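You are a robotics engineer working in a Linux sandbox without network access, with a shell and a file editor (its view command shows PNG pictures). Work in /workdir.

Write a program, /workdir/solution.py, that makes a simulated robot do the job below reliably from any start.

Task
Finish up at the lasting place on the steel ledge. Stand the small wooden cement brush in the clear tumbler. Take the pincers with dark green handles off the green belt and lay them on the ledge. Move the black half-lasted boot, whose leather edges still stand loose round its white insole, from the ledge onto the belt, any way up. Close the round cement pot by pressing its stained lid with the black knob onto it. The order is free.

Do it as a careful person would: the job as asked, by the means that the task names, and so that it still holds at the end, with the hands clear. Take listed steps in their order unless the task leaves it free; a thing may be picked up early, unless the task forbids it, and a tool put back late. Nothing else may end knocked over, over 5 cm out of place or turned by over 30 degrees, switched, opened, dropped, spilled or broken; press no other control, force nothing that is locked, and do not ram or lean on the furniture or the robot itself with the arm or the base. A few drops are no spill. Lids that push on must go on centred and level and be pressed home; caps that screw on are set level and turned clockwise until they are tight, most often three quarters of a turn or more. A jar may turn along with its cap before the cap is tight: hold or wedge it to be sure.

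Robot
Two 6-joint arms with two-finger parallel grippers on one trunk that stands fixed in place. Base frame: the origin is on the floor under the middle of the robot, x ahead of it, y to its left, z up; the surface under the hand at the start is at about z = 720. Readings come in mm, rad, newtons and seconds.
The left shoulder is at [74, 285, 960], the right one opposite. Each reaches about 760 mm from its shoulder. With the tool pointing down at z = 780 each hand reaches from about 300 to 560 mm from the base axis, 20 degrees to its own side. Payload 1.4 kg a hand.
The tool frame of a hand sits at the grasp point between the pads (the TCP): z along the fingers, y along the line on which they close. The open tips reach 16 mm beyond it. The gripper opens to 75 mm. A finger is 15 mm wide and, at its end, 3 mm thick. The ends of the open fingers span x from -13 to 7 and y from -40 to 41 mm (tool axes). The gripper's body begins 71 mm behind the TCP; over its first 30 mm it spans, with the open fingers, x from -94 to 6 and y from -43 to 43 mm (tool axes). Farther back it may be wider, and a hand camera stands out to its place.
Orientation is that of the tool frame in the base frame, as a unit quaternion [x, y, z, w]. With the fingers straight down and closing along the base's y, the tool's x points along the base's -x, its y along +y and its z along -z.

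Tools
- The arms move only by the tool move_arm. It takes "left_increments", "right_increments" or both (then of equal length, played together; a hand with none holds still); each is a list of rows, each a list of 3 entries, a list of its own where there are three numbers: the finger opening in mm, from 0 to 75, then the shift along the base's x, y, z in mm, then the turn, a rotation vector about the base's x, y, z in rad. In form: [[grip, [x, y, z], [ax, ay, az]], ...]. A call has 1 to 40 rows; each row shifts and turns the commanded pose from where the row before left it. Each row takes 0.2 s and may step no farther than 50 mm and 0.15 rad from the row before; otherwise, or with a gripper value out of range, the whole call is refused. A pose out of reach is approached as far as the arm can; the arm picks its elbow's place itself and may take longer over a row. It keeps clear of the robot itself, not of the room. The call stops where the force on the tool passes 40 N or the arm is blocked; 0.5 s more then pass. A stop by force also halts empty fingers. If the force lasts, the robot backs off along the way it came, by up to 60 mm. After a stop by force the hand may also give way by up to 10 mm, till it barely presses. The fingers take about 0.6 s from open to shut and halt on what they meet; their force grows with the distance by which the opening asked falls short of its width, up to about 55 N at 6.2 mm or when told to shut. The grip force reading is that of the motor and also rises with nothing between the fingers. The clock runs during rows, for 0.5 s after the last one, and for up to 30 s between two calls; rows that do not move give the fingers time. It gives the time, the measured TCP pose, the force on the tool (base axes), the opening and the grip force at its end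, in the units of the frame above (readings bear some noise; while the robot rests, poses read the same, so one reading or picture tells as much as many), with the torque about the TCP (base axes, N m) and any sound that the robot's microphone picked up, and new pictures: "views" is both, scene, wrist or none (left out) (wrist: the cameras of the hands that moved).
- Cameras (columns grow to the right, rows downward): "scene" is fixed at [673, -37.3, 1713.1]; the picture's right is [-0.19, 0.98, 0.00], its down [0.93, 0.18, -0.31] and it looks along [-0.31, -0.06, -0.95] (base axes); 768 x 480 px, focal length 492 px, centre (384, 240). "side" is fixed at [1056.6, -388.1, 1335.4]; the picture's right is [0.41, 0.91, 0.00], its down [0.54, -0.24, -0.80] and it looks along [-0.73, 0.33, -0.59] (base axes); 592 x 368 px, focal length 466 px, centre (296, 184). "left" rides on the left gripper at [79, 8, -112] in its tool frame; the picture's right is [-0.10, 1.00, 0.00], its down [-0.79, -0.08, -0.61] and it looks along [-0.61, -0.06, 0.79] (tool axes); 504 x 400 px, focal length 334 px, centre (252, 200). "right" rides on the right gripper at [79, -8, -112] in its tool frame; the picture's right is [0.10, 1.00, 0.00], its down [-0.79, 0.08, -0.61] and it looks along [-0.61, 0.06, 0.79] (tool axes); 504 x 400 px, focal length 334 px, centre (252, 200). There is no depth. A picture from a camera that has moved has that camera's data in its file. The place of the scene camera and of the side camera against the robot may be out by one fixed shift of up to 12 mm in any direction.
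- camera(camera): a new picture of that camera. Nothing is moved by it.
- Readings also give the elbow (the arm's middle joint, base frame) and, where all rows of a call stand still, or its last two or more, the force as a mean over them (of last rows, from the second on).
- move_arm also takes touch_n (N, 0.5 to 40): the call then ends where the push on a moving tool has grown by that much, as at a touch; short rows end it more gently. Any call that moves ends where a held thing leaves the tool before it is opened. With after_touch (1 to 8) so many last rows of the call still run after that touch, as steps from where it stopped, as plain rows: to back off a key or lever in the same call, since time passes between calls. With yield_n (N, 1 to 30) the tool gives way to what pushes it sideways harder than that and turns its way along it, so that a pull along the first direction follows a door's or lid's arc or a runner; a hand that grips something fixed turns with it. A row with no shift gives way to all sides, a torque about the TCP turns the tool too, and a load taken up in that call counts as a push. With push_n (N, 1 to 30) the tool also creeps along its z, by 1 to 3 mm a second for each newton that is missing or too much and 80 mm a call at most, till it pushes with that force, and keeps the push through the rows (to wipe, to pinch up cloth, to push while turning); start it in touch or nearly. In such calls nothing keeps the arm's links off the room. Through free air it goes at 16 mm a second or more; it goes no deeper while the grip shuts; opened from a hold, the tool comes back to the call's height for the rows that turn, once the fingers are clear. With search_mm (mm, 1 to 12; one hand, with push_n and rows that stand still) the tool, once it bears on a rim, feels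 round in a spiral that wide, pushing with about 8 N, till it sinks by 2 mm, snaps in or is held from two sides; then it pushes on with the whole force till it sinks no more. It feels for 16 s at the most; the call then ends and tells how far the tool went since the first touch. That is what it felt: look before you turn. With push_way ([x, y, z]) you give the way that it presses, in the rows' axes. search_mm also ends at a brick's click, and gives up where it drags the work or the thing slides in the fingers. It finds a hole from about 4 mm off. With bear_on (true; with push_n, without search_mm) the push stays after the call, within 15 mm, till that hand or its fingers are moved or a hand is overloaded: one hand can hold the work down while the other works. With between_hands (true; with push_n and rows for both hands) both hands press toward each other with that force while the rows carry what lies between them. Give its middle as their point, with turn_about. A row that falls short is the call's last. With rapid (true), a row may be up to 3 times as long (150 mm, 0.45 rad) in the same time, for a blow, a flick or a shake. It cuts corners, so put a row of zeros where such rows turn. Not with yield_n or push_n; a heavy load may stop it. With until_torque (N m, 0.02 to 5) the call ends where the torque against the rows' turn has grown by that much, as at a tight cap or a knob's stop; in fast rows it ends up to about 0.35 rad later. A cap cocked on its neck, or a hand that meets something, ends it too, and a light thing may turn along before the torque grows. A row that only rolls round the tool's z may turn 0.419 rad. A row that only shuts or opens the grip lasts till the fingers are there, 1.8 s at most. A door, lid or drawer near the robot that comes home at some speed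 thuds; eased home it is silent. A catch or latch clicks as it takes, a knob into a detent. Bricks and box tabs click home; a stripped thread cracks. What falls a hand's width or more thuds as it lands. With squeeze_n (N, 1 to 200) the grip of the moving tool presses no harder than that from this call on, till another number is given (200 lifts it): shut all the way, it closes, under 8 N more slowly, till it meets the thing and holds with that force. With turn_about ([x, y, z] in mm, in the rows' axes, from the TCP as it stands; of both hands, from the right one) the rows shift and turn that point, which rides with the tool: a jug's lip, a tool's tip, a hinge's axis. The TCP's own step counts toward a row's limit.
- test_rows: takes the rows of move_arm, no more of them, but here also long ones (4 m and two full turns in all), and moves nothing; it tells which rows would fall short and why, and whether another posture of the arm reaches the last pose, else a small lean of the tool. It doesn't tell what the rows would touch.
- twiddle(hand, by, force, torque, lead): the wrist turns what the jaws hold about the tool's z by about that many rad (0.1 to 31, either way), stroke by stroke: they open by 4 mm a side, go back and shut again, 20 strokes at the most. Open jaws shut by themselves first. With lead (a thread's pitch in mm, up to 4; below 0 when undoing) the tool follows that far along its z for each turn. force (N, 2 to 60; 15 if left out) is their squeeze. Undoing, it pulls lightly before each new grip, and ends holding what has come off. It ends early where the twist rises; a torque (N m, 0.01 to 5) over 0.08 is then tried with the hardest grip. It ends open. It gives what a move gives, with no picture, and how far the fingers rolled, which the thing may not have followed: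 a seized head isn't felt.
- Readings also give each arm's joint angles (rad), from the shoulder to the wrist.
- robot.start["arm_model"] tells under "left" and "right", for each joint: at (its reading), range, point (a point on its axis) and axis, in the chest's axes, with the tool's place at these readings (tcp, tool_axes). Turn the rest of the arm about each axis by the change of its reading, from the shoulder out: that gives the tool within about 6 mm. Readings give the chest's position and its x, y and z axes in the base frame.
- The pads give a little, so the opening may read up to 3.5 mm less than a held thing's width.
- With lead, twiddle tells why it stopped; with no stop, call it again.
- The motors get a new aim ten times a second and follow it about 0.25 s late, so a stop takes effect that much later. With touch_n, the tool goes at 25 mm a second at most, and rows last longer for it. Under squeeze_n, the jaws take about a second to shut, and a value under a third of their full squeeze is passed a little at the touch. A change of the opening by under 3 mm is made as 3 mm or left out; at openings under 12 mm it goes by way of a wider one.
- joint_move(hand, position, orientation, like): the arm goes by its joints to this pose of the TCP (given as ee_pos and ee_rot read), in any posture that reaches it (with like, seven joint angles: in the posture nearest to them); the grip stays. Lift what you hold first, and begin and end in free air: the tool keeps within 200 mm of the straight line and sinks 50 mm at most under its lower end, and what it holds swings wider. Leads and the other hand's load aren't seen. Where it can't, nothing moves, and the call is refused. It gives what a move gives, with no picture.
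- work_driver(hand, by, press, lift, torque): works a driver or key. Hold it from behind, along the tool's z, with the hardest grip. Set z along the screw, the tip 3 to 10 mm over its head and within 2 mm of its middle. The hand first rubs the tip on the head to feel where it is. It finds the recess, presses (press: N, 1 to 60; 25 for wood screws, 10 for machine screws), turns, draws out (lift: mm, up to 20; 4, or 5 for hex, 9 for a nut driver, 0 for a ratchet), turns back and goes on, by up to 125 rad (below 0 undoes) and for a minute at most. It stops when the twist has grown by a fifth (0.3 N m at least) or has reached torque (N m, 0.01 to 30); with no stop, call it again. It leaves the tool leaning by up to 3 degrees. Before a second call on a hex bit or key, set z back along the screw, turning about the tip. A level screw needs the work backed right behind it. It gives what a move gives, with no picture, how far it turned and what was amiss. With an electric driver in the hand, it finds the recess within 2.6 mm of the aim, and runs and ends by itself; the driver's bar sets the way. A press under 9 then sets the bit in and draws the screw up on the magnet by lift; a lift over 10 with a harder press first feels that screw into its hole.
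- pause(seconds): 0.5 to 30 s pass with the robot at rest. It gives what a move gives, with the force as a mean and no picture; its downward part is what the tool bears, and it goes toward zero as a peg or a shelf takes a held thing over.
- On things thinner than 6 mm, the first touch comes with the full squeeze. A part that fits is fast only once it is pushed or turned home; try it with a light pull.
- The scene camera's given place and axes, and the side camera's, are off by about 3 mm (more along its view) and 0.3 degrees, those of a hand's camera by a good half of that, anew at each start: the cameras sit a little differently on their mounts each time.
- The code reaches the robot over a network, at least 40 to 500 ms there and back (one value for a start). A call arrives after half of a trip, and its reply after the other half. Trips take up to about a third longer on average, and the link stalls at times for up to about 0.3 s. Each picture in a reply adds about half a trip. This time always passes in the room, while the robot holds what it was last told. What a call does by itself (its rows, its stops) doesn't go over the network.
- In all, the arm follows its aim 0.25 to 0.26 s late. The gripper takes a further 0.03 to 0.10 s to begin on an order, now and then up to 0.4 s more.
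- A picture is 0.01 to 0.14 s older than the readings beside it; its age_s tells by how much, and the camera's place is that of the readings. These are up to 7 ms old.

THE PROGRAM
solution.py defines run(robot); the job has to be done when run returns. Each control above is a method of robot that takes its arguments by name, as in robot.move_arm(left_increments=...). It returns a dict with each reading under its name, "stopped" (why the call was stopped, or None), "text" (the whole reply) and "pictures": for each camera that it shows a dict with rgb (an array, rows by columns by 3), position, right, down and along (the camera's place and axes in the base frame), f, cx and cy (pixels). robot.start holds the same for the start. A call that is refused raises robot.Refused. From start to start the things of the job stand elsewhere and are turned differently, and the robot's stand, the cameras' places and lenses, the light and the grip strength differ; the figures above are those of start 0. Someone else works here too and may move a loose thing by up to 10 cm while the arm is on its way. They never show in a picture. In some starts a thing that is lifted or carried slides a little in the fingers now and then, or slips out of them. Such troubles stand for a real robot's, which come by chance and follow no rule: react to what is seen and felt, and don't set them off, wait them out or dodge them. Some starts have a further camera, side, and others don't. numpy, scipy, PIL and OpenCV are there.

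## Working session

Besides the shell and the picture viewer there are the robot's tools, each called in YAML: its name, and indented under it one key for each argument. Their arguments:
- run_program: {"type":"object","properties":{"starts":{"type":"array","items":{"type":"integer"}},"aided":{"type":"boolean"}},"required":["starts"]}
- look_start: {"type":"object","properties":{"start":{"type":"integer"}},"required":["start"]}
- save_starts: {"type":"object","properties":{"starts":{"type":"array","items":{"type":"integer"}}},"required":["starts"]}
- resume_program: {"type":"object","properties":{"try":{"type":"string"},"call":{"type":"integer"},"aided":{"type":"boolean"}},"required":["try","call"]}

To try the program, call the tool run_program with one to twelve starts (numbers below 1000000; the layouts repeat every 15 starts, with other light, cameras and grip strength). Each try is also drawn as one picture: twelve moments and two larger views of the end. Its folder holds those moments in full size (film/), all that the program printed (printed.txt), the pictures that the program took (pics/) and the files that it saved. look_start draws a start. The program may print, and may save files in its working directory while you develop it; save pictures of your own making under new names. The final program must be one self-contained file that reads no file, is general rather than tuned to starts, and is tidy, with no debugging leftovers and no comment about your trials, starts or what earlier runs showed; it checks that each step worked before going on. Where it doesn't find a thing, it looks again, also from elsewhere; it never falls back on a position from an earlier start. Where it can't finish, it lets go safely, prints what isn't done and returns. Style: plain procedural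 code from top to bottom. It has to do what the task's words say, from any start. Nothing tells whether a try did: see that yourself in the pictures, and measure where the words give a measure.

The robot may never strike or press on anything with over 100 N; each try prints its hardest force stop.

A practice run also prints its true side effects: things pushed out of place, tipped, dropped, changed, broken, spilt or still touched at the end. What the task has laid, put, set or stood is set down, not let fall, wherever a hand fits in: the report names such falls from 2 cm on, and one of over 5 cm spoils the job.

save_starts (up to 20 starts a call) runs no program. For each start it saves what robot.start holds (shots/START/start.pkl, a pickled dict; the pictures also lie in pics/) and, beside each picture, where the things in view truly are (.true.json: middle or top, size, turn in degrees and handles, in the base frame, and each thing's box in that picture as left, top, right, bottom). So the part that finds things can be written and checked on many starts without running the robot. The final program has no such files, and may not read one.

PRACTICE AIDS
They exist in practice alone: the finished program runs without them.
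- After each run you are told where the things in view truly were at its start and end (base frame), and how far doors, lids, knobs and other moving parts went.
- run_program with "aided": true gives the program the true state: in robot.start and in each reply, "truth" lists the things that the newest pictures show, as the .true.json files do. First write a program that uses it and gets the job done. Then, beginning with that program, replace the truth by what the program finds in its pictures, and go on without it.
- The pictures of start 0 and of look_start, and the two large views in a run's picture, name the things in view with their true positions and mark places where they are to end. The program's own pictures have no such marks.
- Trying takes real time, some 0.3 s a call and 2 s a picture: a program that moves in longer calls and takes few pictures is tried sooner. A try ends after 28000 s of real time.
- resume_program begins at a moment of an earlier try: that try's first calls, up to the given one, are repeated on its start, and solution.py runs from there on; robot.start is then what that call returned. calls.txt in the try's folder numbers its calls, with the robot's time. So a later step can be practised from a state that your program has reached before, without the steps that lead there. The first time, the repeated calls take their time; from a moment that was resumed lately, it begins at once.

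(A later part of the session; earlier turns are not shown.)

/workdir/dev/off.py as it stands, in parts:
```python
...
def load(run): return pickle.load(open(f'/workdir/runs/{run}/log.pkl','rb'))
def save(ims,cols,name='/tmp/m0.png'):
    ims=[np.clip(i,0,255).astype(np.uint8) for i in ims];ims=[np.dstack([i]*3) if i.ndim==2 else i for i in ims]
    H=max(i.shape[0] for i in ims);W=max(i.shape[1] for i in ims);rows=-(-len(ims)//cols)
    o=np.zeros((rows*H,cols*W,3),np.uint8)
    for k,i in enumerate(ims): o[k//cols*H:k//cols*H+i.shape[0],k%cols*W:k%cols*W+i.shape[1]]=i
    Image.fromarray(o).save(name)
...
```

run_program:
  starts: [0]
  aided: true

```text
start 0: the program ran to its end; ended at 108 s after 92 calls; force stops 0; side effects: none; picture: runs/007_start0/film.png
truly, at the start (base frame, mm): cement brush middle [457.0, -310.0, 720.0], turned 0.0 degrees; tea glass top [245.0, 147.0, 732.0], turned -98.0 degrees; lasting pincers middle [604.0, -134.0, 724.0], turned -177.0 degrees; steel ledge top [307.0, 350.0, 720.0], turned 0.0 degrees; half-lasted boot middle [330.0, -181.0, 755.0], turned -89.0 degrees; cement pot middle [279.0, -411.0, 751.0], turned -172.0 degrees; outer ball margin of the first open boot middle [247.0, -203.0, 799.0], turned to 72.0 degrees (shut 0.0, open 125.0); outer heel margin of the first open boot middle [246.0, -130.0, 790.0], turned to 72.0 degrees (shut 0.0, open 125.0); tumbler middle [245.0, 147.0, 766.0], turned -98.0 degrees; inner heel margin of the first open boot middle [241.0, -135.0, 730.0], turned to 72.0 degrees (shut 0.0, open 125.0); lasted boot middle [516.0, 116.0, 749.0], turned 84.0 degrees; cement pot lid middle [510.0, -400.0, 733.0], turned 0.0 degrees; green pincer handle middle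 [609.0, -109.0, 724.0], turned to 12.9 degrees (shut 0.0, open 32.0)
truly, at the end (base frame, mm): cement brush middle [455.0, -310.0, 720.0], turned -2.0 degrees; tea glass top [245.0, 147.0, 732.0], turned -98.0 degrees; lasting pincers middle [604.0, -134.0, 724.0], turned -177.0 degrees; steel ledge top [307.0, 350.0, 720.0], turned 0.0 degrees; half-lasted boot middle [319.0, -185.0, 755.0], turned -90.0 degrees; cement pot middle [279.0, -411.0, 751.0], turned -173.0 degrees; outer ball margin of the first open boot middle [236.0, -205.0, 799.0], turned to 71.9 degrees (shut 0.0, open 125.0); outer heel margin of the first open boot middle [236.0, -132.0, 790.0], turned to 71.9 degrees (shut 0.0, open 125.0); cement pot lid middle [287.0, -414.0, 797.0], turned -12.0 degrees; inner heel margin of the first open boot middle [230.0, -137.0, 730.0], turned to 72.1 degrees (shut 0.0, open 125.0); flask cap middle [152.0, 722.0, 636.0], turned 0.0 degrees; green pincer handle middle [609.0, -109.0, 724.0], turned to 12.9 degrees (shut 0.0, open 32.0); lasted boot middle [526.0, 446.0, 779.0], turned -19.0 degrees; tumbler middle [245.0, 147.0, 766.0], turned -98.0 degrees; lasted boot middle [543.0, 638.0, 779.0], turned 2.0 degrees; lasted boot middle [516.0, 116.0, 749.0], turned 84.0 degrees
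truly, parts that move: outer ball margin of the first open boot turns from 0 (shut) to 125 (open) degrees: 72 at the start, 71.9 to 72 on the way, 71.9 at the end; outer heel margin of the first open boot turns from 0 (shut) to 125 (open) degrees: 72 at the start, 71.9 to 72 on the way, 71.9 at the end; inner heel margin of the first open boot turns from 0 (shut) to 125 (open) degrees: 72 at the start, 72 to 72.1 on the way, 72.1 at the end; green pincer handle turns from 0 (shut) to 32 (open) degrees: 12.9 at the start, 12.9 to 12.9 on the way, 12.9 at the end; start button slides from 0 (shut) to 4 (open) mm: -0 at the start, -0 to -0 on the way, -0 at the end; belt direction switch turns from -40 (shut) to 40 (open) degrees: -40 at the start, -40 to -40 on the way, -40 at the end; stop button slides from 0 (shut) to 4 (open) mm: -0 at the start, -0 to -0 on the way, -0 at the end
25 above [ 515.4 -404.   774.8] z [ 0.1 -0.  -1. ] F [-3.8  0.1  0.7] w 45.0  
30 at [ 515.9 -403.8  749.9] z [ 0.1 -0.  -1. ] F [ 0.1 -0.6  0. ] w 45.0  
32 shut [ 515.9 -403.7  749.9] z [ 0.1 -0.  -1. ] F [-0.4 -0.3  0.3] w 22.6  
([510.0, -398.0, 734.0], 0.0, 1)
35 up [ 511.8 -402.9  830.6] z [ 0.1 -0.  -1. ] F [-5.7  1.3 -2.8] w 22.6  
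([507.0, -397.0, 816.0], 0.0, 2)
41 over [ 284.6 -414.8  860.7] z [ 0.1 -0.1 -1. ] F [-0.2  0.9  0.1] w 22.6  
([282.0, -412.0, 849.0], -12.0, 2)
45 over [ 284.5 -414.7  835.3] z [ 0.1 -0.1 -1. ] F [ 0.3 -0.6  1.3] w 22.6  
([282.0, -412.0, 823.0], -12.0, 2)
49 over [ 284.8 -414.9  820.9] z [ 0.1 -0.1 -1. ] F [ 1.  -0.2  1.9] w 22.6  
([283.0, -412.0, 809.0], -12.0, 2)
52 down 0 [ 285.3 -415.1  815.9] z [ 0.1 -0.1 -1. ] F [-1.8  0.8  1.2] w 22.6  
([283.0, -412.0, 804.0], -12.0, 2) ([279.0, -411.0, 751.0], -172.0, 0)
54 down -5 [ 286.  -415.6  812.6] z [ 0.1 -0.1 -1. ] F [-1.2 -0.2  1.8] w 22.6  
([284.0, -413.0, 801.0], -12.0, 2) ([279.0, -411.0, 751.0], -172.0, 0)
56 down -10 [ 286.9 -416.2  811.5] z [ 0.1 -0.1 -1. ] F [-2.   1.4  5.7] w 22.6  
([284.0, -414.0, 800.0], -12.0, 2) ([279.0, -411.0, 751.0], -172.0, 1)
58 down -15 [ 287.  -415.9  810.4] z [ 0.1 -0.1 -1. ] F [-1.5  1.2 10.6] w 22.6  
([285.0, -413.0, 799.0], -12.0, 1) ([279.0, -411.0, 751.0], -172.0, 0)
60 down -20 [ 287.5 -416.4  809.6] z [ 0.1 -0.1 -1. ] F [-1.4  1.4 15. ] w 22.6  
([285.0, -413.0, 799.0], -12.0, 2) ([279.0, -411.0, 751.0], -173.0, 0)
time: 75.3
left_ee_p 03, 0.0005, 1.0]]
62 push [ 287.8 -416.5  807. ] z [ 0.1 -0.1 -1. ] F [-2.7  1.7 29.7] w 22.6  
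([286.0, -414.0, 799.0], -12.0, 4)
64 open [ 292.1 -410.5  807.7] z [ 0.2 -0.  -1. ] F [-1.3  4.7 28.2] w 44.0  
([287.0, -414.0, 797.0], -12.0, 9)
77 at toe [ 275.8 -263.2  757.5] z [ 0.  0. -1.] F [ 0.7 -0.3  0.8] w 65.5  
78 shut [ 275.2 -263.4  757. ] z [ 0.  0. -1.] F [-2.2  0.   2.7] w 38.8  
([325.0, -181.0, 760.0], -90.0, 91)
81 lift [ 267.6 -267.2  767.2] z [-0. -0. -1.] F [-0.6 -0.7 -3.7] w 38.8  
([318.0, -186.0, 763.0], -91.0, 93)
83 lift [ 265.3 -270.4  780.7] z [-0. -0. -1.] F [ 0.   0.9 -6.5] w 38.6  
([316.0, -189.0, 770.0], -91.0, 93)
85 lift [ 262.4 -271.5  799.2] z [-0.1 -0.1 -1. ] F [-1.   0.  -5.8] w 38.5  
([314.0, -192.0, 781.0], -92.0, 92)
89 back [ 268.2 -267.8  757.2] z [-0. -0. -1.] F [ 0.9 -0.8  7.2] w 38.3  
([318.0, -185.0, 759.0], -90.0, 91)
```

```bash
cd /workdir; head -34 runs/007_start0/printed.txt | cut -c1-250
```

```text
25 above [ 515.4 -404.   774.8] z [ 0.1 -0.  -1. ] F [-3.8  0.1  0.7] w 45.0  
30 at [ 515.9 -403.8  749.9] z [ 0.1 -0.  -1. ] F [ 0.1 -0.6  0. ] w 45.0  
32 shut [ 515.9 -403.7  749.9] z [ 0.1 -0.  -1. ] F [-0.4 -0.3  0.3] w 22.6  
([510.0, -398.0, 734.0], 0.0, 1)
35 up [ 511.8 -402.9  830.6] z [ 0.1 -0.  -1. ] F [-5.7  1.3 -2.8] w 22.6  
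([507.0, -397.0, 816.0], 0.0, 2)
41 over [ 284.6 -414.8  860.7] z [ 0.1 -0.1 -1. ] F [-0.2  0.9  0.1] w 22.6  
([282.0, -412.0, 849.0], -12.0, 2)
45 over [ 284.5 -414.7  835.3] z [ 0.1 -0.1 -1. ] F [ 0.3 -0.6  1.3] w 22.6  
([282.0, -412.0, 823.0], -12.0, 2)
49 over [ 284.8 -414.9  820.9] z [ 0.1 -0.1 -1. ] F [ 1.  -0.2  1.9] w 22.6  
([283.0, -412.0, 809.0], -12.0, 2)
52 down 0 [ 285.3 -415.1  815.9] z [ 0.1 -0.1 -1. ] F [-1.8  0.8  1.2] w 22.6  
([283.0, -412.0, 804.0], -12.0, 2) ([279.0, -411.0, 751.0], -172.0, 0)
54 down -5 [ 286.  -415.6  812.6] z [ 0.1 -0.1 -1. ] F [-1.2 -0.2  1.8] w 22.6  
([284.0, -413.0, 801.0], -12.0, 2) ([279.0, -411.0, 751.0], -172.0, 0)
56 down -10 [ 286.9 -416.2  811.5] z [ 0.1 -0.1 -1. ] F [-2.   1.4  5.7] w 22.6  
([284.0, -414.0, 800.0], -12.0, 2) ([279.0, -411.0, 751.0], -172.0, 1)
58 down -15 [ 287.  -415.9  810.4] z [ 0.1 -0.1 -1. ] F [-1.5  1.2 10.6] w 22.6  
([285.0, -413.0, 799.0], -12.0, 1) ([279.0, -411.0, 751.0], -172.0, 0)
60 down -20 [ 287.5 -416.4  809.6] z [ 0.1 -0.1 -1. ] F [-1.4  1.4 15. ] w 22.6  
([285.0, -413.0, 799.0], -12.0, 2) ([279.0, -411.0, 751.0], -173.0, 0)
time: 75.3
left_ee_p 03, 0.0005, 1.0]]
62 push [ 287.8 -416.5  807. ] z [ 0.1 -0.1 -1. ] F [-2.7  1.7 29.7] w 22.6  
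([286.0, -414.0, 799.0], -12.0, 4)
64 open [ 292.1 -410.5  807.7] z [ 0.2 -0.  -1. ] F [-1.3  4.7 28.2] w 44.0  
([287.0, -414.0, 797.0], -12.0, 9)
77 at toe [ 275.8 -263.2  757.5] z [ 0.  0. -1.] F [ 0.7 -0.3  0.8] w 65.5  
78 shut [ 275.2 -263.4  757. ] z [ 0.  0. -1.] F [-2.2  0.   2.7] w 38.8  
([325.0, -181.0, 760.0], -90.0, 91)
81 lift [ 267.6 -267.2  767.2] z [-0. -0. -1.] F [-0.6 -0.7 -3.7] w 38.8  
([318.0, -186.0, 763.0], -91.0, 93)
83 lift [ 265.3 -270.4  780.7] z [-0. -0. -1.] F [ 0.   0.9 -6.5] w 38.6  
```

```bash
cd /workdir/dev; cat > /tmp/a.py <<'E'
exec(open('/workdir/dev/off.py').read())
L=load('007_start0')
a=[(i,r['pictures']['right']['rgb']) for i,(n,k,r) in enumerate(L) if 'right' in r['pictures'] and i>30]
print([i for i,x in a])
a=[255*(x/255.)**.7 for i,x in a]
sd=[r['pictures']['side']['rgb'] for n,k,r in L[1:] if 'side' in r['pictures']][-1]
save([x[:330] for x in [a[j] for j in (1,3,4,5,6,8,9,10)]]+[cv2.resize(sd[60:260,80:385],(504,330))],3)
E
python3 /tmp/a.py
```

```text
[31, 33, 36, 42, 46, 50, 66, 76, 79, 87]Traceback (most recent call last):
  File "/tmp/a.py", line 7, in <module>
    save([x[:330] for x in [a[j] for j in (1,3,4,5,6,8,9,10)]]+[cv2.resize(sd[60:260,80:385],(504,330))],3)
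                            ~^^^
IndexError: list index out of range
```

View /tmp/m0.png

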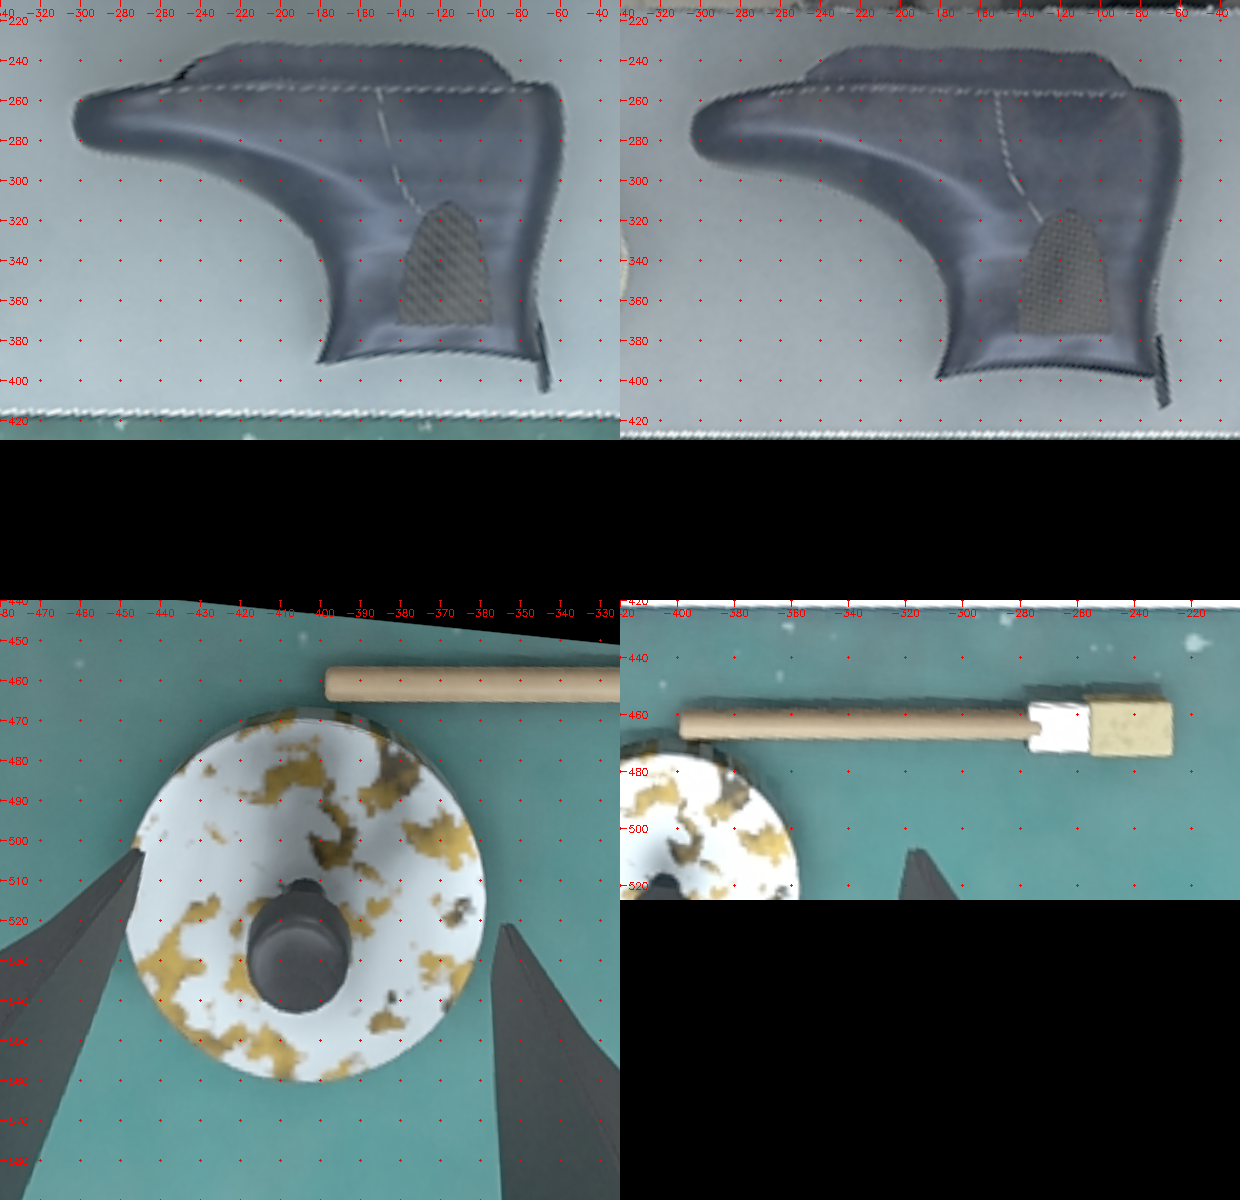

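```bash
cd /workdir/dev; ls -la; cat p1_core.py
```

```text
total 76
drwxr-xr-x 2 agent agent 4096 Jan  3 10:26 .
drwxr-xr-x 7 agent agent 4096 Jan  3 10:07 ..
-rw-r--r-- 1 agent agent 2143 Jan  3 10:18 base.py
-rw-r--r-- 1 agent agent 1720 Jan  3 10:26 dbg.py
-rw-r--r-- 1 agent agent 1701 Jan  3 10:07 exp1.py
-rw-r--r-- 1 agent agent 1067 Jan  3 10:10 exp2.py
-rw-r--r-- 1 agent agent 1027 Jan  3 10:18 exp3.py
-rw-r--r-- 1 agent agent 1107 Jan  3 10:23 exp4.py
-rw-r--r-- 1 agent agent 2312 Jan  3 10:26 exp5.py
-rw-r--r-- 1 agent agent 1652 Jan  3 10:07 kin.py
-rw-r--r-- 1 agent agent 1577 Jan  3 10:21 off.py
-rw-r--r-- 1 agent agent 7337 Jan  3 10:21 p1_core.py
-rw-r--r-- 1 agent agent 8204 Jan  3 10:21 p2_calib.py
-rw-r--r-- 1 agent agent 2983 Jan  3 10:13 reg.py
-rw-r--r-- 1 agent agent  820 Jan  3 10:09 vis0.py
import cv2
import numpy as np
from scipy.optimize import least_squares
from scipy.spatial.transform import Rotation

BELT_Z = 716.0
LEDGE_Z = 720.0
UP = np.array([0.0, 0.0, 1.0])
DOWN = np.diag([-1.0, 1.0, -1.0])
JOINTS = [0, 1, 3, 4, 5, 6]
# Likely size of an arm's errors: joint zeros, tool turn, tool shift, base shift, sag of three joints.
ERROR_SPREAD = np.r_[np.radians([0.7, 1, 2, 5, 2, 3]), np.radians([0.3] * 3), [2] * 3, [15] * 3, np.radians([1, 1.5, 2])]


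# ---------------------------------------------------------------- geometry

def turn(vector):
    return cv2.Rodrigues(np.array(vector, float))[0]


def turn_of(matrix):
    return Rotation.from_matrix(matrix).as_rotvec()


def about_z(angle):
    return turn([0.0, 0.0, angle])


def heading(angle):
    return np.array([np.cos(angle), np.sin(angle), 0.0])


def wrap(angle):
    return (angle + np.pi) % (2 * np.pi) - np.pi


def attitude(yaw, out=0.0, side=0.0, roll=0.0):
    """Tool pointing down, rolled, then leaning to the left of and out along the heading yaw."""
    return about_z(yaw) @ turn([0, -out, 0]) @ turn([side, 0, 0]) @ about_z(roll) @ DOWN


# ---------------------------------------------------------------- arm model

def make_arm(start, hand):
    model = start["arm_model"][hand]
    chest = np.array(start["chest position"])
    axes = np.array(model["axis"], float)[JOINTS]
    arm = {"hand": hand,
           "at": np.array(model["at"])[JOINTS],
           "range": np.array(model["range"])[JOINTS],
           "points": np.array(model["point"])[JOINTS] + chest,
           "axes": axes / np.linalg.norm(axes, axis=1)[:, None],
           "tcp": np.array(model["tcp"]) + chest,
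           "tool": Rotation.from_matrix(np.array(model["tool_axes"]).T).as_matrix(),
           "error": np.zeros(len(ERROR_SPREAD)), "sightings": [], "grip": 75.0}
    take_readings(arm, start)
    arm["aim"] = arm["read"]
    return arm


def forward(arm, q, error=None):
    """TCP, tool axes, joint points and joint axes: as read, or with the errors as they truly are."""
    rot, shift, points, axes = np.eye(3), np.zeros(3), [], []
    if error is not None:
        lean = np.cumsum(q[1:4])
        levers = np.array([0.66, 0.63, 0.35]) * np.sin(lean - [0, 0.24, 0])
        q, shift = q + error[:6], error[12:15]
        q[1:4] += error[15:18] * np.cumsum(levers[::-1])[::-1]
    for point, axis, angle in zip(arm["points"], arm["axes"], q - arm["at"]):
        points.append(rot @ point + shift)
        axes.append(rot @ axis)
        step = turn(axis * angle)
        shift = shift + rot @ (point - step @ point)
        rot = rot @ step
    tcp, tool = rot @ arm["tcp"] + shift, rot @ arm["tool"]
    if error is not None:
        tcp, tool = tcp + tool @ error[9:12], tool @ turn(error[6:9])
    return tcp, tool, np.array(points), np.array(axes)


def inverse(arm, p, rot, q, error, margin=0.04):
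    """Joint angles near q that reach the pose, or None."""
    low, high = arm["range"][:, 0] + margin, arm["range"][:, 1] - margin
    low[2] = 0.45
    last = np.inf
    for i in range(40):
        p_now, rot_now, points, axes = forward(arm, q, error)
        miss = np.r_[p - p_now, 200 * cv2.Rodrigues(rot @ rot_now.T)[0].ravel()]
        size = np.linalg.norm(miss)
        if size < 0.05:
            return q
        if i > 6 and size > 0.98 * last:
            break
        last = size
        jac = np.c_[np.cross(axes, p_now - points), 200 * axes].T
        step = np.linalg.solve(jac.T @ jac + 10 * np.eye(6), jac.T @ miss)
        q = np.clip(q + step * min(1.0, 0.5 / np.abs(step).max()), low, high)
    return None


def reach(arm, p, rot, margin=0.1):
    """Joint angles for a true pose, in the elbow-up posture, or None."""
    base = arm["points"][0]
    wrist = p - 240 * rot[:, 2] - 44 * rot[:, 0]
    swing = np.arctan2(wrist[1] - base[1], wrist[0] - base[0]) * arm["axes"][0, 2]
    return inverse(arm, np.array(p, float), rot, np.array([swing, 0.6, 1.5, 0.8, 1.57, 0.0]), arm["error"], margin)


def take_readings(arm, reply):
    hand = arm["hand"]
    arm["read"] = (np.array(reply[hand + "_ee_pos"]), Rotation.from_quat(reply[hand + "_ee_rot"]).as_matrix())
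    rough = np.array(reply[hand + "_joint angles"])[JOINTS]
    fine = inverse(arm, *arm["read"], rough, None, -0.1)
    arm["q"] = rough if fine is None else fine
    arm["width"] = reply[hand + "_width"]
    arm["force"] = np.array(reply[hand + "_contact_force"])


def where(arm):
    """The true TCP and tool axes."""
    return forward(arm, arm["q"], arm["error"])[:2]


# ---------------------------------------------------------------- moving

class Trouble(Exception):
    """A step cannot go on as planned."""


def play(robot, arm, poses, **options):
    """Run the commanded pose through the given poses (in the readings' terms), one a row."""
    rows, (p, rot) = [], arm["aim"]
    for p_next, rot_next in poses:
        shift, twist = p_next - p, turn_of(rot_next @ rot.T)
        parts = int(max(np.linalg.norm(shift) / 48, np.linalg.norm(twist) / 0.145)) + 1
        rows += [[float(arm["grip"]), (shift / parts).tolist(), (twist / parts).tolist()]] * parts
        p, rot = p_next, rot_next
    for first in range(0, len(rows), 40):
        reply = robot.move_arm(**{arm["hand"] + "_increments": rows[first:first + 40]}, **options)
        take_readings(arm, reply)
        if reply["stopped"]:
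            break
    astray = (np.linalg.norm(p - arm["read"][0]) > 25 or np.linalg.norm(turn_of(rot @ arm["read"][1].T)) > 0.08)
    arm["aim"] = arm["read"] if reply["stopped"] or astray else (p, rot)
    return reply


def line(arm, q, p, rot, step):
    """Joint angles along the straight way from q to a true pose, or None."""
    p0, rot0 = forward(arm, q, arm["error"])[:2]
    twist = turn_of(rot @ rot0.T)
    count = int(max(np.linalg.norm(p - p0), 280 * np.linalg.norm(twist)) / step) + 1
    path = []
    for share in np.arange(1, count + 1) / count:
        q = inverse(arm, p0 + share * (p - p0), turn(share * twist) @ rot0, q, arm["error"])
        if q is None:
            return None
        path.append(q)
    return path


def follow(robot, arm, path, keep_lead=False, **options):
    """Move through joint angles; keep_lead keeps the command's present lead over the reading."""
    lead, lead_rot = np.zeros(3), np.eye(3)
    if keep_lead:
        lead, lead_rot = arm["aim"][0] - arm["read"][0], arm["aim"][1] @ arm["read"][1].T
    poses = [forward(arm, q)[:2] for q in path]
    return play(robot, arm, [(p + lead, lead_rot @ rot) for p, rot in poses], **options)


def go(robot, arm, p, rot, step=30.0, keep_lead=False, **options):
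    path = line(arm, arm["q"], np.array(p, float), rot, step)
    if path is None:
        raise Trouble("a pose is out of reach")
    return follow(robot, arm, path, keep_lead, **options)


def settle(robot, arm, p, rot, within=1.0, tries=5):
    """Work the joints' friction off until the tool rests at the pose."""
    for _ in range(tries):
        p_now, rot_now = where(arm)
        if np.linalg.norm(p - p_now) < within and np.linalg.norm(turn_of(rot @ rot_now.T)) < 0.012 * within:
            break
        go(robot, arm, p, rot, keep_lead=True)


def grip(robot, arm, opening, rows=3, **options):
    arm["grip"] = opening
    return play(robot, arm, [arm["aim"]] * rows, **options)
```

```bash
cd /workdir/dev; cat p2_calib.py; cat dbg.py; cat off.py
```

```text
# ---------------------------------------------------------------- cameras

def blur(image, sigma):
    return cv2.GaussianBlur(np.float32(image), (0, 0), sigma)


def make_view(picture):
    axes = Rotation.from_matrix(np.c_[picture["right"], picture["down"], picture["along"]]).as_matrix()
    return {"rgb": np.float32(picture["rgb"]), "at": np.array(picture["position"], float), "axes": axes,
            "f": picture["f"], "middle": np.array([picture["cx"], picture["cy"]]) - 0.5}


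def project(view, points):
    local = (points - view["at"]) @ view["axes"]
    return view["middle"] + view["f"] * local[..., :2] / np.maximum(local[..., 2:], 1.0)


def onto_level(view, pixels, z):
    flat = (np.asarray(pixels, float) - view["middle"]) / view["f"]
    rays = np.concatenate([flat, np.ones_like(flat[..., :1])], -1) @ view["axes"].T
    return view["at"] + rays * (z - view["at"][2]) / rays[..., 2:]


def grid_to_picture(view, grid, z):
    """Homography from a level grid (x0, y0, cell, rows along x, columns along y) to the picture."""
    x0, y0, cell = grid[:3]
    lens = np.array([[view["f"], 0, view["middle"][0]], [0, view["f"], view["middle"][1]], [0, 0, 1]])
    return lens @ view["axes"].T @ np.c_[[0, cell, 0], [cell, 0, 0], np.array([x0, y0, z]) - view["at"]]


def flatten(view, image, grid, z):
    """The image as seen from straight above, true to scale at the height z."""
    return cv2.warpPerspective(np.float32(image), grid_to_picture(view, grid, z), (grid[4], grid[3]),
                               flags=cv2.INTER_LINEAR | cv2.WARP_INVERSE_MAP)


def grid_points(grid, z):
    x, y = np.meshgrid(grid[0] + grid[2] * np.arange(grid[3]), grid[1] + grid[2] * np.arange(grid[4]), indexing="ij")
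    return np.stack([x, y, np.full_like(x, z)], -1)


def greenness(view):
    """About 1 on the bare belt and about 0 on anything grey, black or brown."""
    if "green" not in view:
        rgb = blur(view["rgb"], 0.7) + 6
        over_red, over_blue = np.log(rgb[..., 1] / rgb[..., 0]), np.log(rgb[..., 1] / rgb[..., 2])
        sure = (over_red > 0.35) & (over_blue > -0.2) & (over_blue < 0.4) & (rgb[..., 1] > 45)
        if sure.sum() < 200:
            view["green"] = np.zeros_like(over_red)
        else:
            hue = np.clip(2.5 - np.abs(over_blue - np.median(over_blue[sure])) / 0.1, 0, 1)
            light = np.clip(rgb[..., 1] / np.median(rgb[..., 1][sure]) * 5 - 1.5, 0, 1)
            view["green"] = np.clip(over_red / np.median(over_red[sure]), 0, 1) * hue * light
    return view["green"]


# ---------------------------------------------------------------- calibration by the belt's grain

BELT_GRID = (340.0, -720.0, 2.0, 320, 480)


def belt_grain(view):
    """The belt's fine mottling on BELT_GRID, and where it is seen."""
    if "bare" not in view:
        other = np.uint8(greenness(view) < 0.55)
        _, labels, stats, _ = cv2.connectedComponentsWithStats(other)
        view["bare"] = (other == 0) | (stats[:, cv2.CC_STAT_AREA] < 40)[labels]
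        view["light"] = np.log(blur(view["rgb"] @ np.float32([0.25, 0.45, 0.3]), view.get("soften", 0.3)) + 3)
    seen = np.uint8(flatten(view, view["bare"], BELT_GRID, BELT_Z) > 0.99)
    seen = np.float32(cv2.erode(seen, np.ones((7, 7), np.uint8)))
    grain, weight = flatten(view, view["light"], BELT_GRID, BELT_Z) * seen, blur(seen, 6) + 1e-4
    for _ in range(2):
        grain = grain - seen * blur(grain, 6) / weight
    return np.tanh(blur(grain, 1) / (blur(seen, 1) + 1e-4) / 0.04) * seen, seen


def swung(view, shift, twist, pivot):
    rot = turn(twist)
    return dict(view, at=pivot + rot @ (view["at"] - pivot) + shift, axes=rot @ view["axes"])


def match_roughly(view, chart, tcp, spread):
    """Try turns of the hand about the TCP, and all small shifts, for the best fit to the chart."""
    grain, seen = belt_grain(view)
    points = grid_points(BELT_GRID, BELT_Z)
    near = seen * chart[1] * (np.linalg.norm(points - view["at"], axis=2) < 1.7 * (view["at"][2] - BELT_Z))
    if near.sum() < 2500:
        return None
    cells, slack = np.argwhere(near), 16
    low, high = cells.min(0), cells.max(0) + 1
    window = (*points[tuple(low)][:2], BELT_GRID[2], *(high - low))
    around = np.pad(chart[0], slack)[low[0]:high[0] + 2 * slack, low[1]:high[1] + 2 * slack]
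    to_grid = np.linalg.inv(grid_to_picture(view, BELT_GRID, BELT_Z))
    best = (-1.0, None)
    steps = [np.arange(-(spread // size), spread // size + 1) * size for size in (2.5, 2.0, 1.5)]
    for twist in np.radians(np.stack(np.meshgrid(*steps), -1).reshape(-1, 3)):
        trial = swung(view, 0, twist, tcp)
        patch = cv2.warpPerspective(grain * near, to_grid @ grid_to_picture(trial, window, BELT_Z),
                                    (window[4], window[3]), flags=cv2.INTER_LINEAR | cv2.WARP_INVERSE_MAP)
        _, score, _, (column, row) = cv2.minMaxLoc(cv2.matchTemplate(around, patch, cv2.TM_CCORR_NORMED))
        if score > best[0]:
            best = (score, swung(trial, BELT_GRID[2] * np.array([row - slack, column - slack, 0]), [0, 0, 0], tcp))
    return best[1]


def match_finely(view, chart):
    """Gauss-Newton fit of the camera's pose to the chart; None unless the grain agrees."""
    points, chart_slope = grid_points(BELT_GRID, BELT_Z), np.stack(np.gradient(chart[0], BELT_GRID[2]), -1)
    for _ in range(12):
        grain, seen = belt_grain(view)
        both = cv2.erode(np.uint8(seen * chart[1]), np.ones((3, 3), np.uint8)) > 0
        if both.sum() < 2500:
            return None
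        grain = grain * chart[0][both].std() / grain[both].std()
        rays = points[both] - view["at"]
        moves = np.stack([np.broadcast_to(e, rays.shape) for e in np.eye(3)] + [np.cross(e, rays) for e in np.eye(3)], 1)
        moves = moves[..., :2] - rays[:, None, :2] * moves[..., 2:] / rays[:, None, 2:]
        slope = (chart_slope + np.stack(np.gradient(grain, BELT_GRID[2]), -1))[both] / 2
        jac, miss = np.einsum("nkd,nd->nk", moves, slope), (grain - chart[0])[both]
        weighted = jac / (1 + (miss / (2 * miss.std())) ** 2)[:, None]
        step = 1.5 * np.linalg.solve(weighted.T @ jac, weighted.T @ miss)
        view = swung(view, step[:3], step[3:], view["at"])
        if np.linalg.norm(step[:3]) < 0.05:
            break
    return view if np.corrcoef(grain[both], chart[0][both])[0, 1] > 0.42 else None


def fit_errors(arm):
    """Fit the arm's errors to its sightings; returns how far off each sighting remains (mm)."""
    def misses(scaled):
        out = [scaled]
        for q, p_seen, rot_seen in arm["sightings"]:
            p, rot = forward(arm, q, scaled * ERROR_SPREAD)[:2]
            out += [p_seen - p, cv2.Rodrigues(rot_seen @ rot.T)[0].ravel() * 250]
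        return np.concatenate(out)

    fit = least_squares(misses, arm["error"] / ERROR_SPREAD, loss="soft_l1", f_scale=2.0, ftol=1e-4)
    arm["error"] = fit.x * ERROR_SPREAD
    return np.linalg.norm(fit.fun[len(ERROR_SPREAD):].reshape(-1, 6), axis=1)


def hand_view(robot, arm):
    """A new picture of the hand's camera, placed where that camera truly is."""
    view = make_view(robot.camera(camera=arm["hand"])["pictures"][arm["hand"]])
    p, rot = arm["read"]
    view["mount"], view["mount_axes"], view["soften"] = (view["at"] - p) @ rot, rot.T @ view["axes"], 0.8
    return place_view(view, arm)


def place_view(view, arm):
    p, rot = where(arm)
    view["at"], view["axes"] = p + rot @ view["mount"], rot @ view["mount_axes"]
    return view


def sight_belt(arm, view, chart):
    """Add the hand's pose, as the belt's grain shows it, to the arm's sightings."""
    spread = (8.0, 4.0, 2.0)[len(arm["sightings"])] if len(arm["sightings"]) < 3 else 0.0
    found = match_roughly(view, chart, where(arm)[0], spread)
    found = found and match_finely(found, chart)
    if found:
        rot = found["axes"] @ view["mount_axes"].T
        arm["sightings"].append((arm["q"], found["at"] - rot @ view["mount"], rot))
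        fit_errors(arm)
    return found


def scene_view(robot, frames=1):
    views = [make_view(robot.camera(camera="scene")["pictures"]["scene"]) for _ in range(frames)]
    return dict(views[0], rgb=np.mean([view["rgb"] for view in views], 0))


import pickle
np.set_printoptions(suppress=True,precision=1,linewidth=200)
class Rec:
    def __init__(s,robot): s.robot=robot;s.start=robot.start;s.Refused=robot.Refused;s.log=[('start',{},robot.start)];s.last=robot.start;s.T={}
    def __getattr__(s,n):
        def f(**k):
            r=getattr(s.robot,n)(**k);s.log.append((n,k,r));s.last=r
            for t in r.get('truth') or []: s.T[t['name']]=t
            return r
        return f
    def save(s): pickle.dump(s.log,open('log.pkl','wb'))
    def tr(s,name,cams=('scene','side','right')):
        for c in cams:
            r=s.camera(camera=c)
            for t in r['truth']:
                if t['name']==name: return t
def tshort(t): return None if t is None else (t['centre'],t['yaw'],t['tilt'])
def st(robot,arm,tag=''):
    p,R=where(arm);r=[x[2] for x in robot.log if 'time' in x[2]][-1]
    print(len(robot.log)-1,tag,p,'z',R[:,2].round(2),'F',arm['force'],'w',arm['width'],r['stopped'] or '',[ (k,v) for k,v in r.items() if 'sound' in k or 'heard' in k or 'felt' in k] or '')
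def look(robot,arm,p,R):
    go(robot,arm,p,R,45);take_readings(arm,robot.pause(seconds=.5));return hand_view(robot,arm)
def setup(robot):
    left=make_arm(robot.start,'left');arm=make_arm(robot.start,'right')
    go(robot,left,[250,330,980],DOWN,45);go(robot,left,[170,560,980],attitude(1.1),45)
    go(robot,arm,[200,-560,980],attitude(-1.0),45)
    scene=scene_view(robot,3);chart=belt_grain(scene);n=0
    go(robot,arm,[330,-400,960],attitude(-.3),45)
    for p,a in [([420,-330,930],(0,.05)),([470,-200,900],(.3,.1,.4,.8)),([440,-420,880],(-.3,.05,-.3,-.8)),([430,-280,900],(0,.3))]:
        sight_belt(arm,look(robot,arm,p,attitude(*a)),chart)
    return arm,chart
import pickle,time,json,sys,glob
from PIL import Image
import os
for _f in sorted(glob.glob('/workdir/dev/p[0-9]_*.py')): exec(compile(open(_f).read(),_f,'exec'))
np.set_printoptions(suppress=True,precision=1,linewidth=200)
def load(run): return pickle.load(open(f'/workdir/runs/{run}/log.pkl','rb'))
def save(ims,cols,name='/tmp/m0.png'):
    ims=[np.clip(i,0,255).astype(np.uint8) for i in ims];ims=[np.dstack([i]*3) if i.ndim==2 else i for i in ims]
    H=max(i.shape[0] for i in ims);W=max(i.shape[1] for i in ims);rows=-(-len(ims)//cols)
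    o=np.zeros((rows*H,cols*W,3),np.uint8)
    for k,i in enumerate(ims): o[k//cols*H:k//cols*H+i.shape[0],k%cols*W:k%cols*W+i.shape[1]]=i
    Image.fromarray(o).save(name)
def replay(run,nscene=3,verbose=False):
    L=load(run)
    scs=[make_view(r['pictures']['scene']) for n,k,r in L[1:] if 'scene' in r['pictures']][:nscene]
    sc=dict(scs[0],rgb=np.mean([v['rgb'] for v in scs],0));chart=belt_grain(sc)
    arm=make_arm(L[0][2],'right');views=[]
    for i,(n,k,r) in enumerate(L):
        if 'time' in r: take_readings(arm,r)
        if i and 'right' in r['pictures']:
            view=make_view(r['pictures']['right']);p,rot=arm['read']
            view["mount"], view["mount_axes"], view["soften"] = (view["at"] - p) @ rot, rot.T @ view["axes"], 0.8
            place_view(view,arm);f=sight_belt(arm,view,chart);view=f or view
            view.update(ok=bool(f),i=i,q=arm['q'],width=arm['width']);views.append(view)
    for v in views:
        if not v['ok']: arm['q']=v['q'];place_view(v,arm)
    return L,sc,chart,arm,views
```

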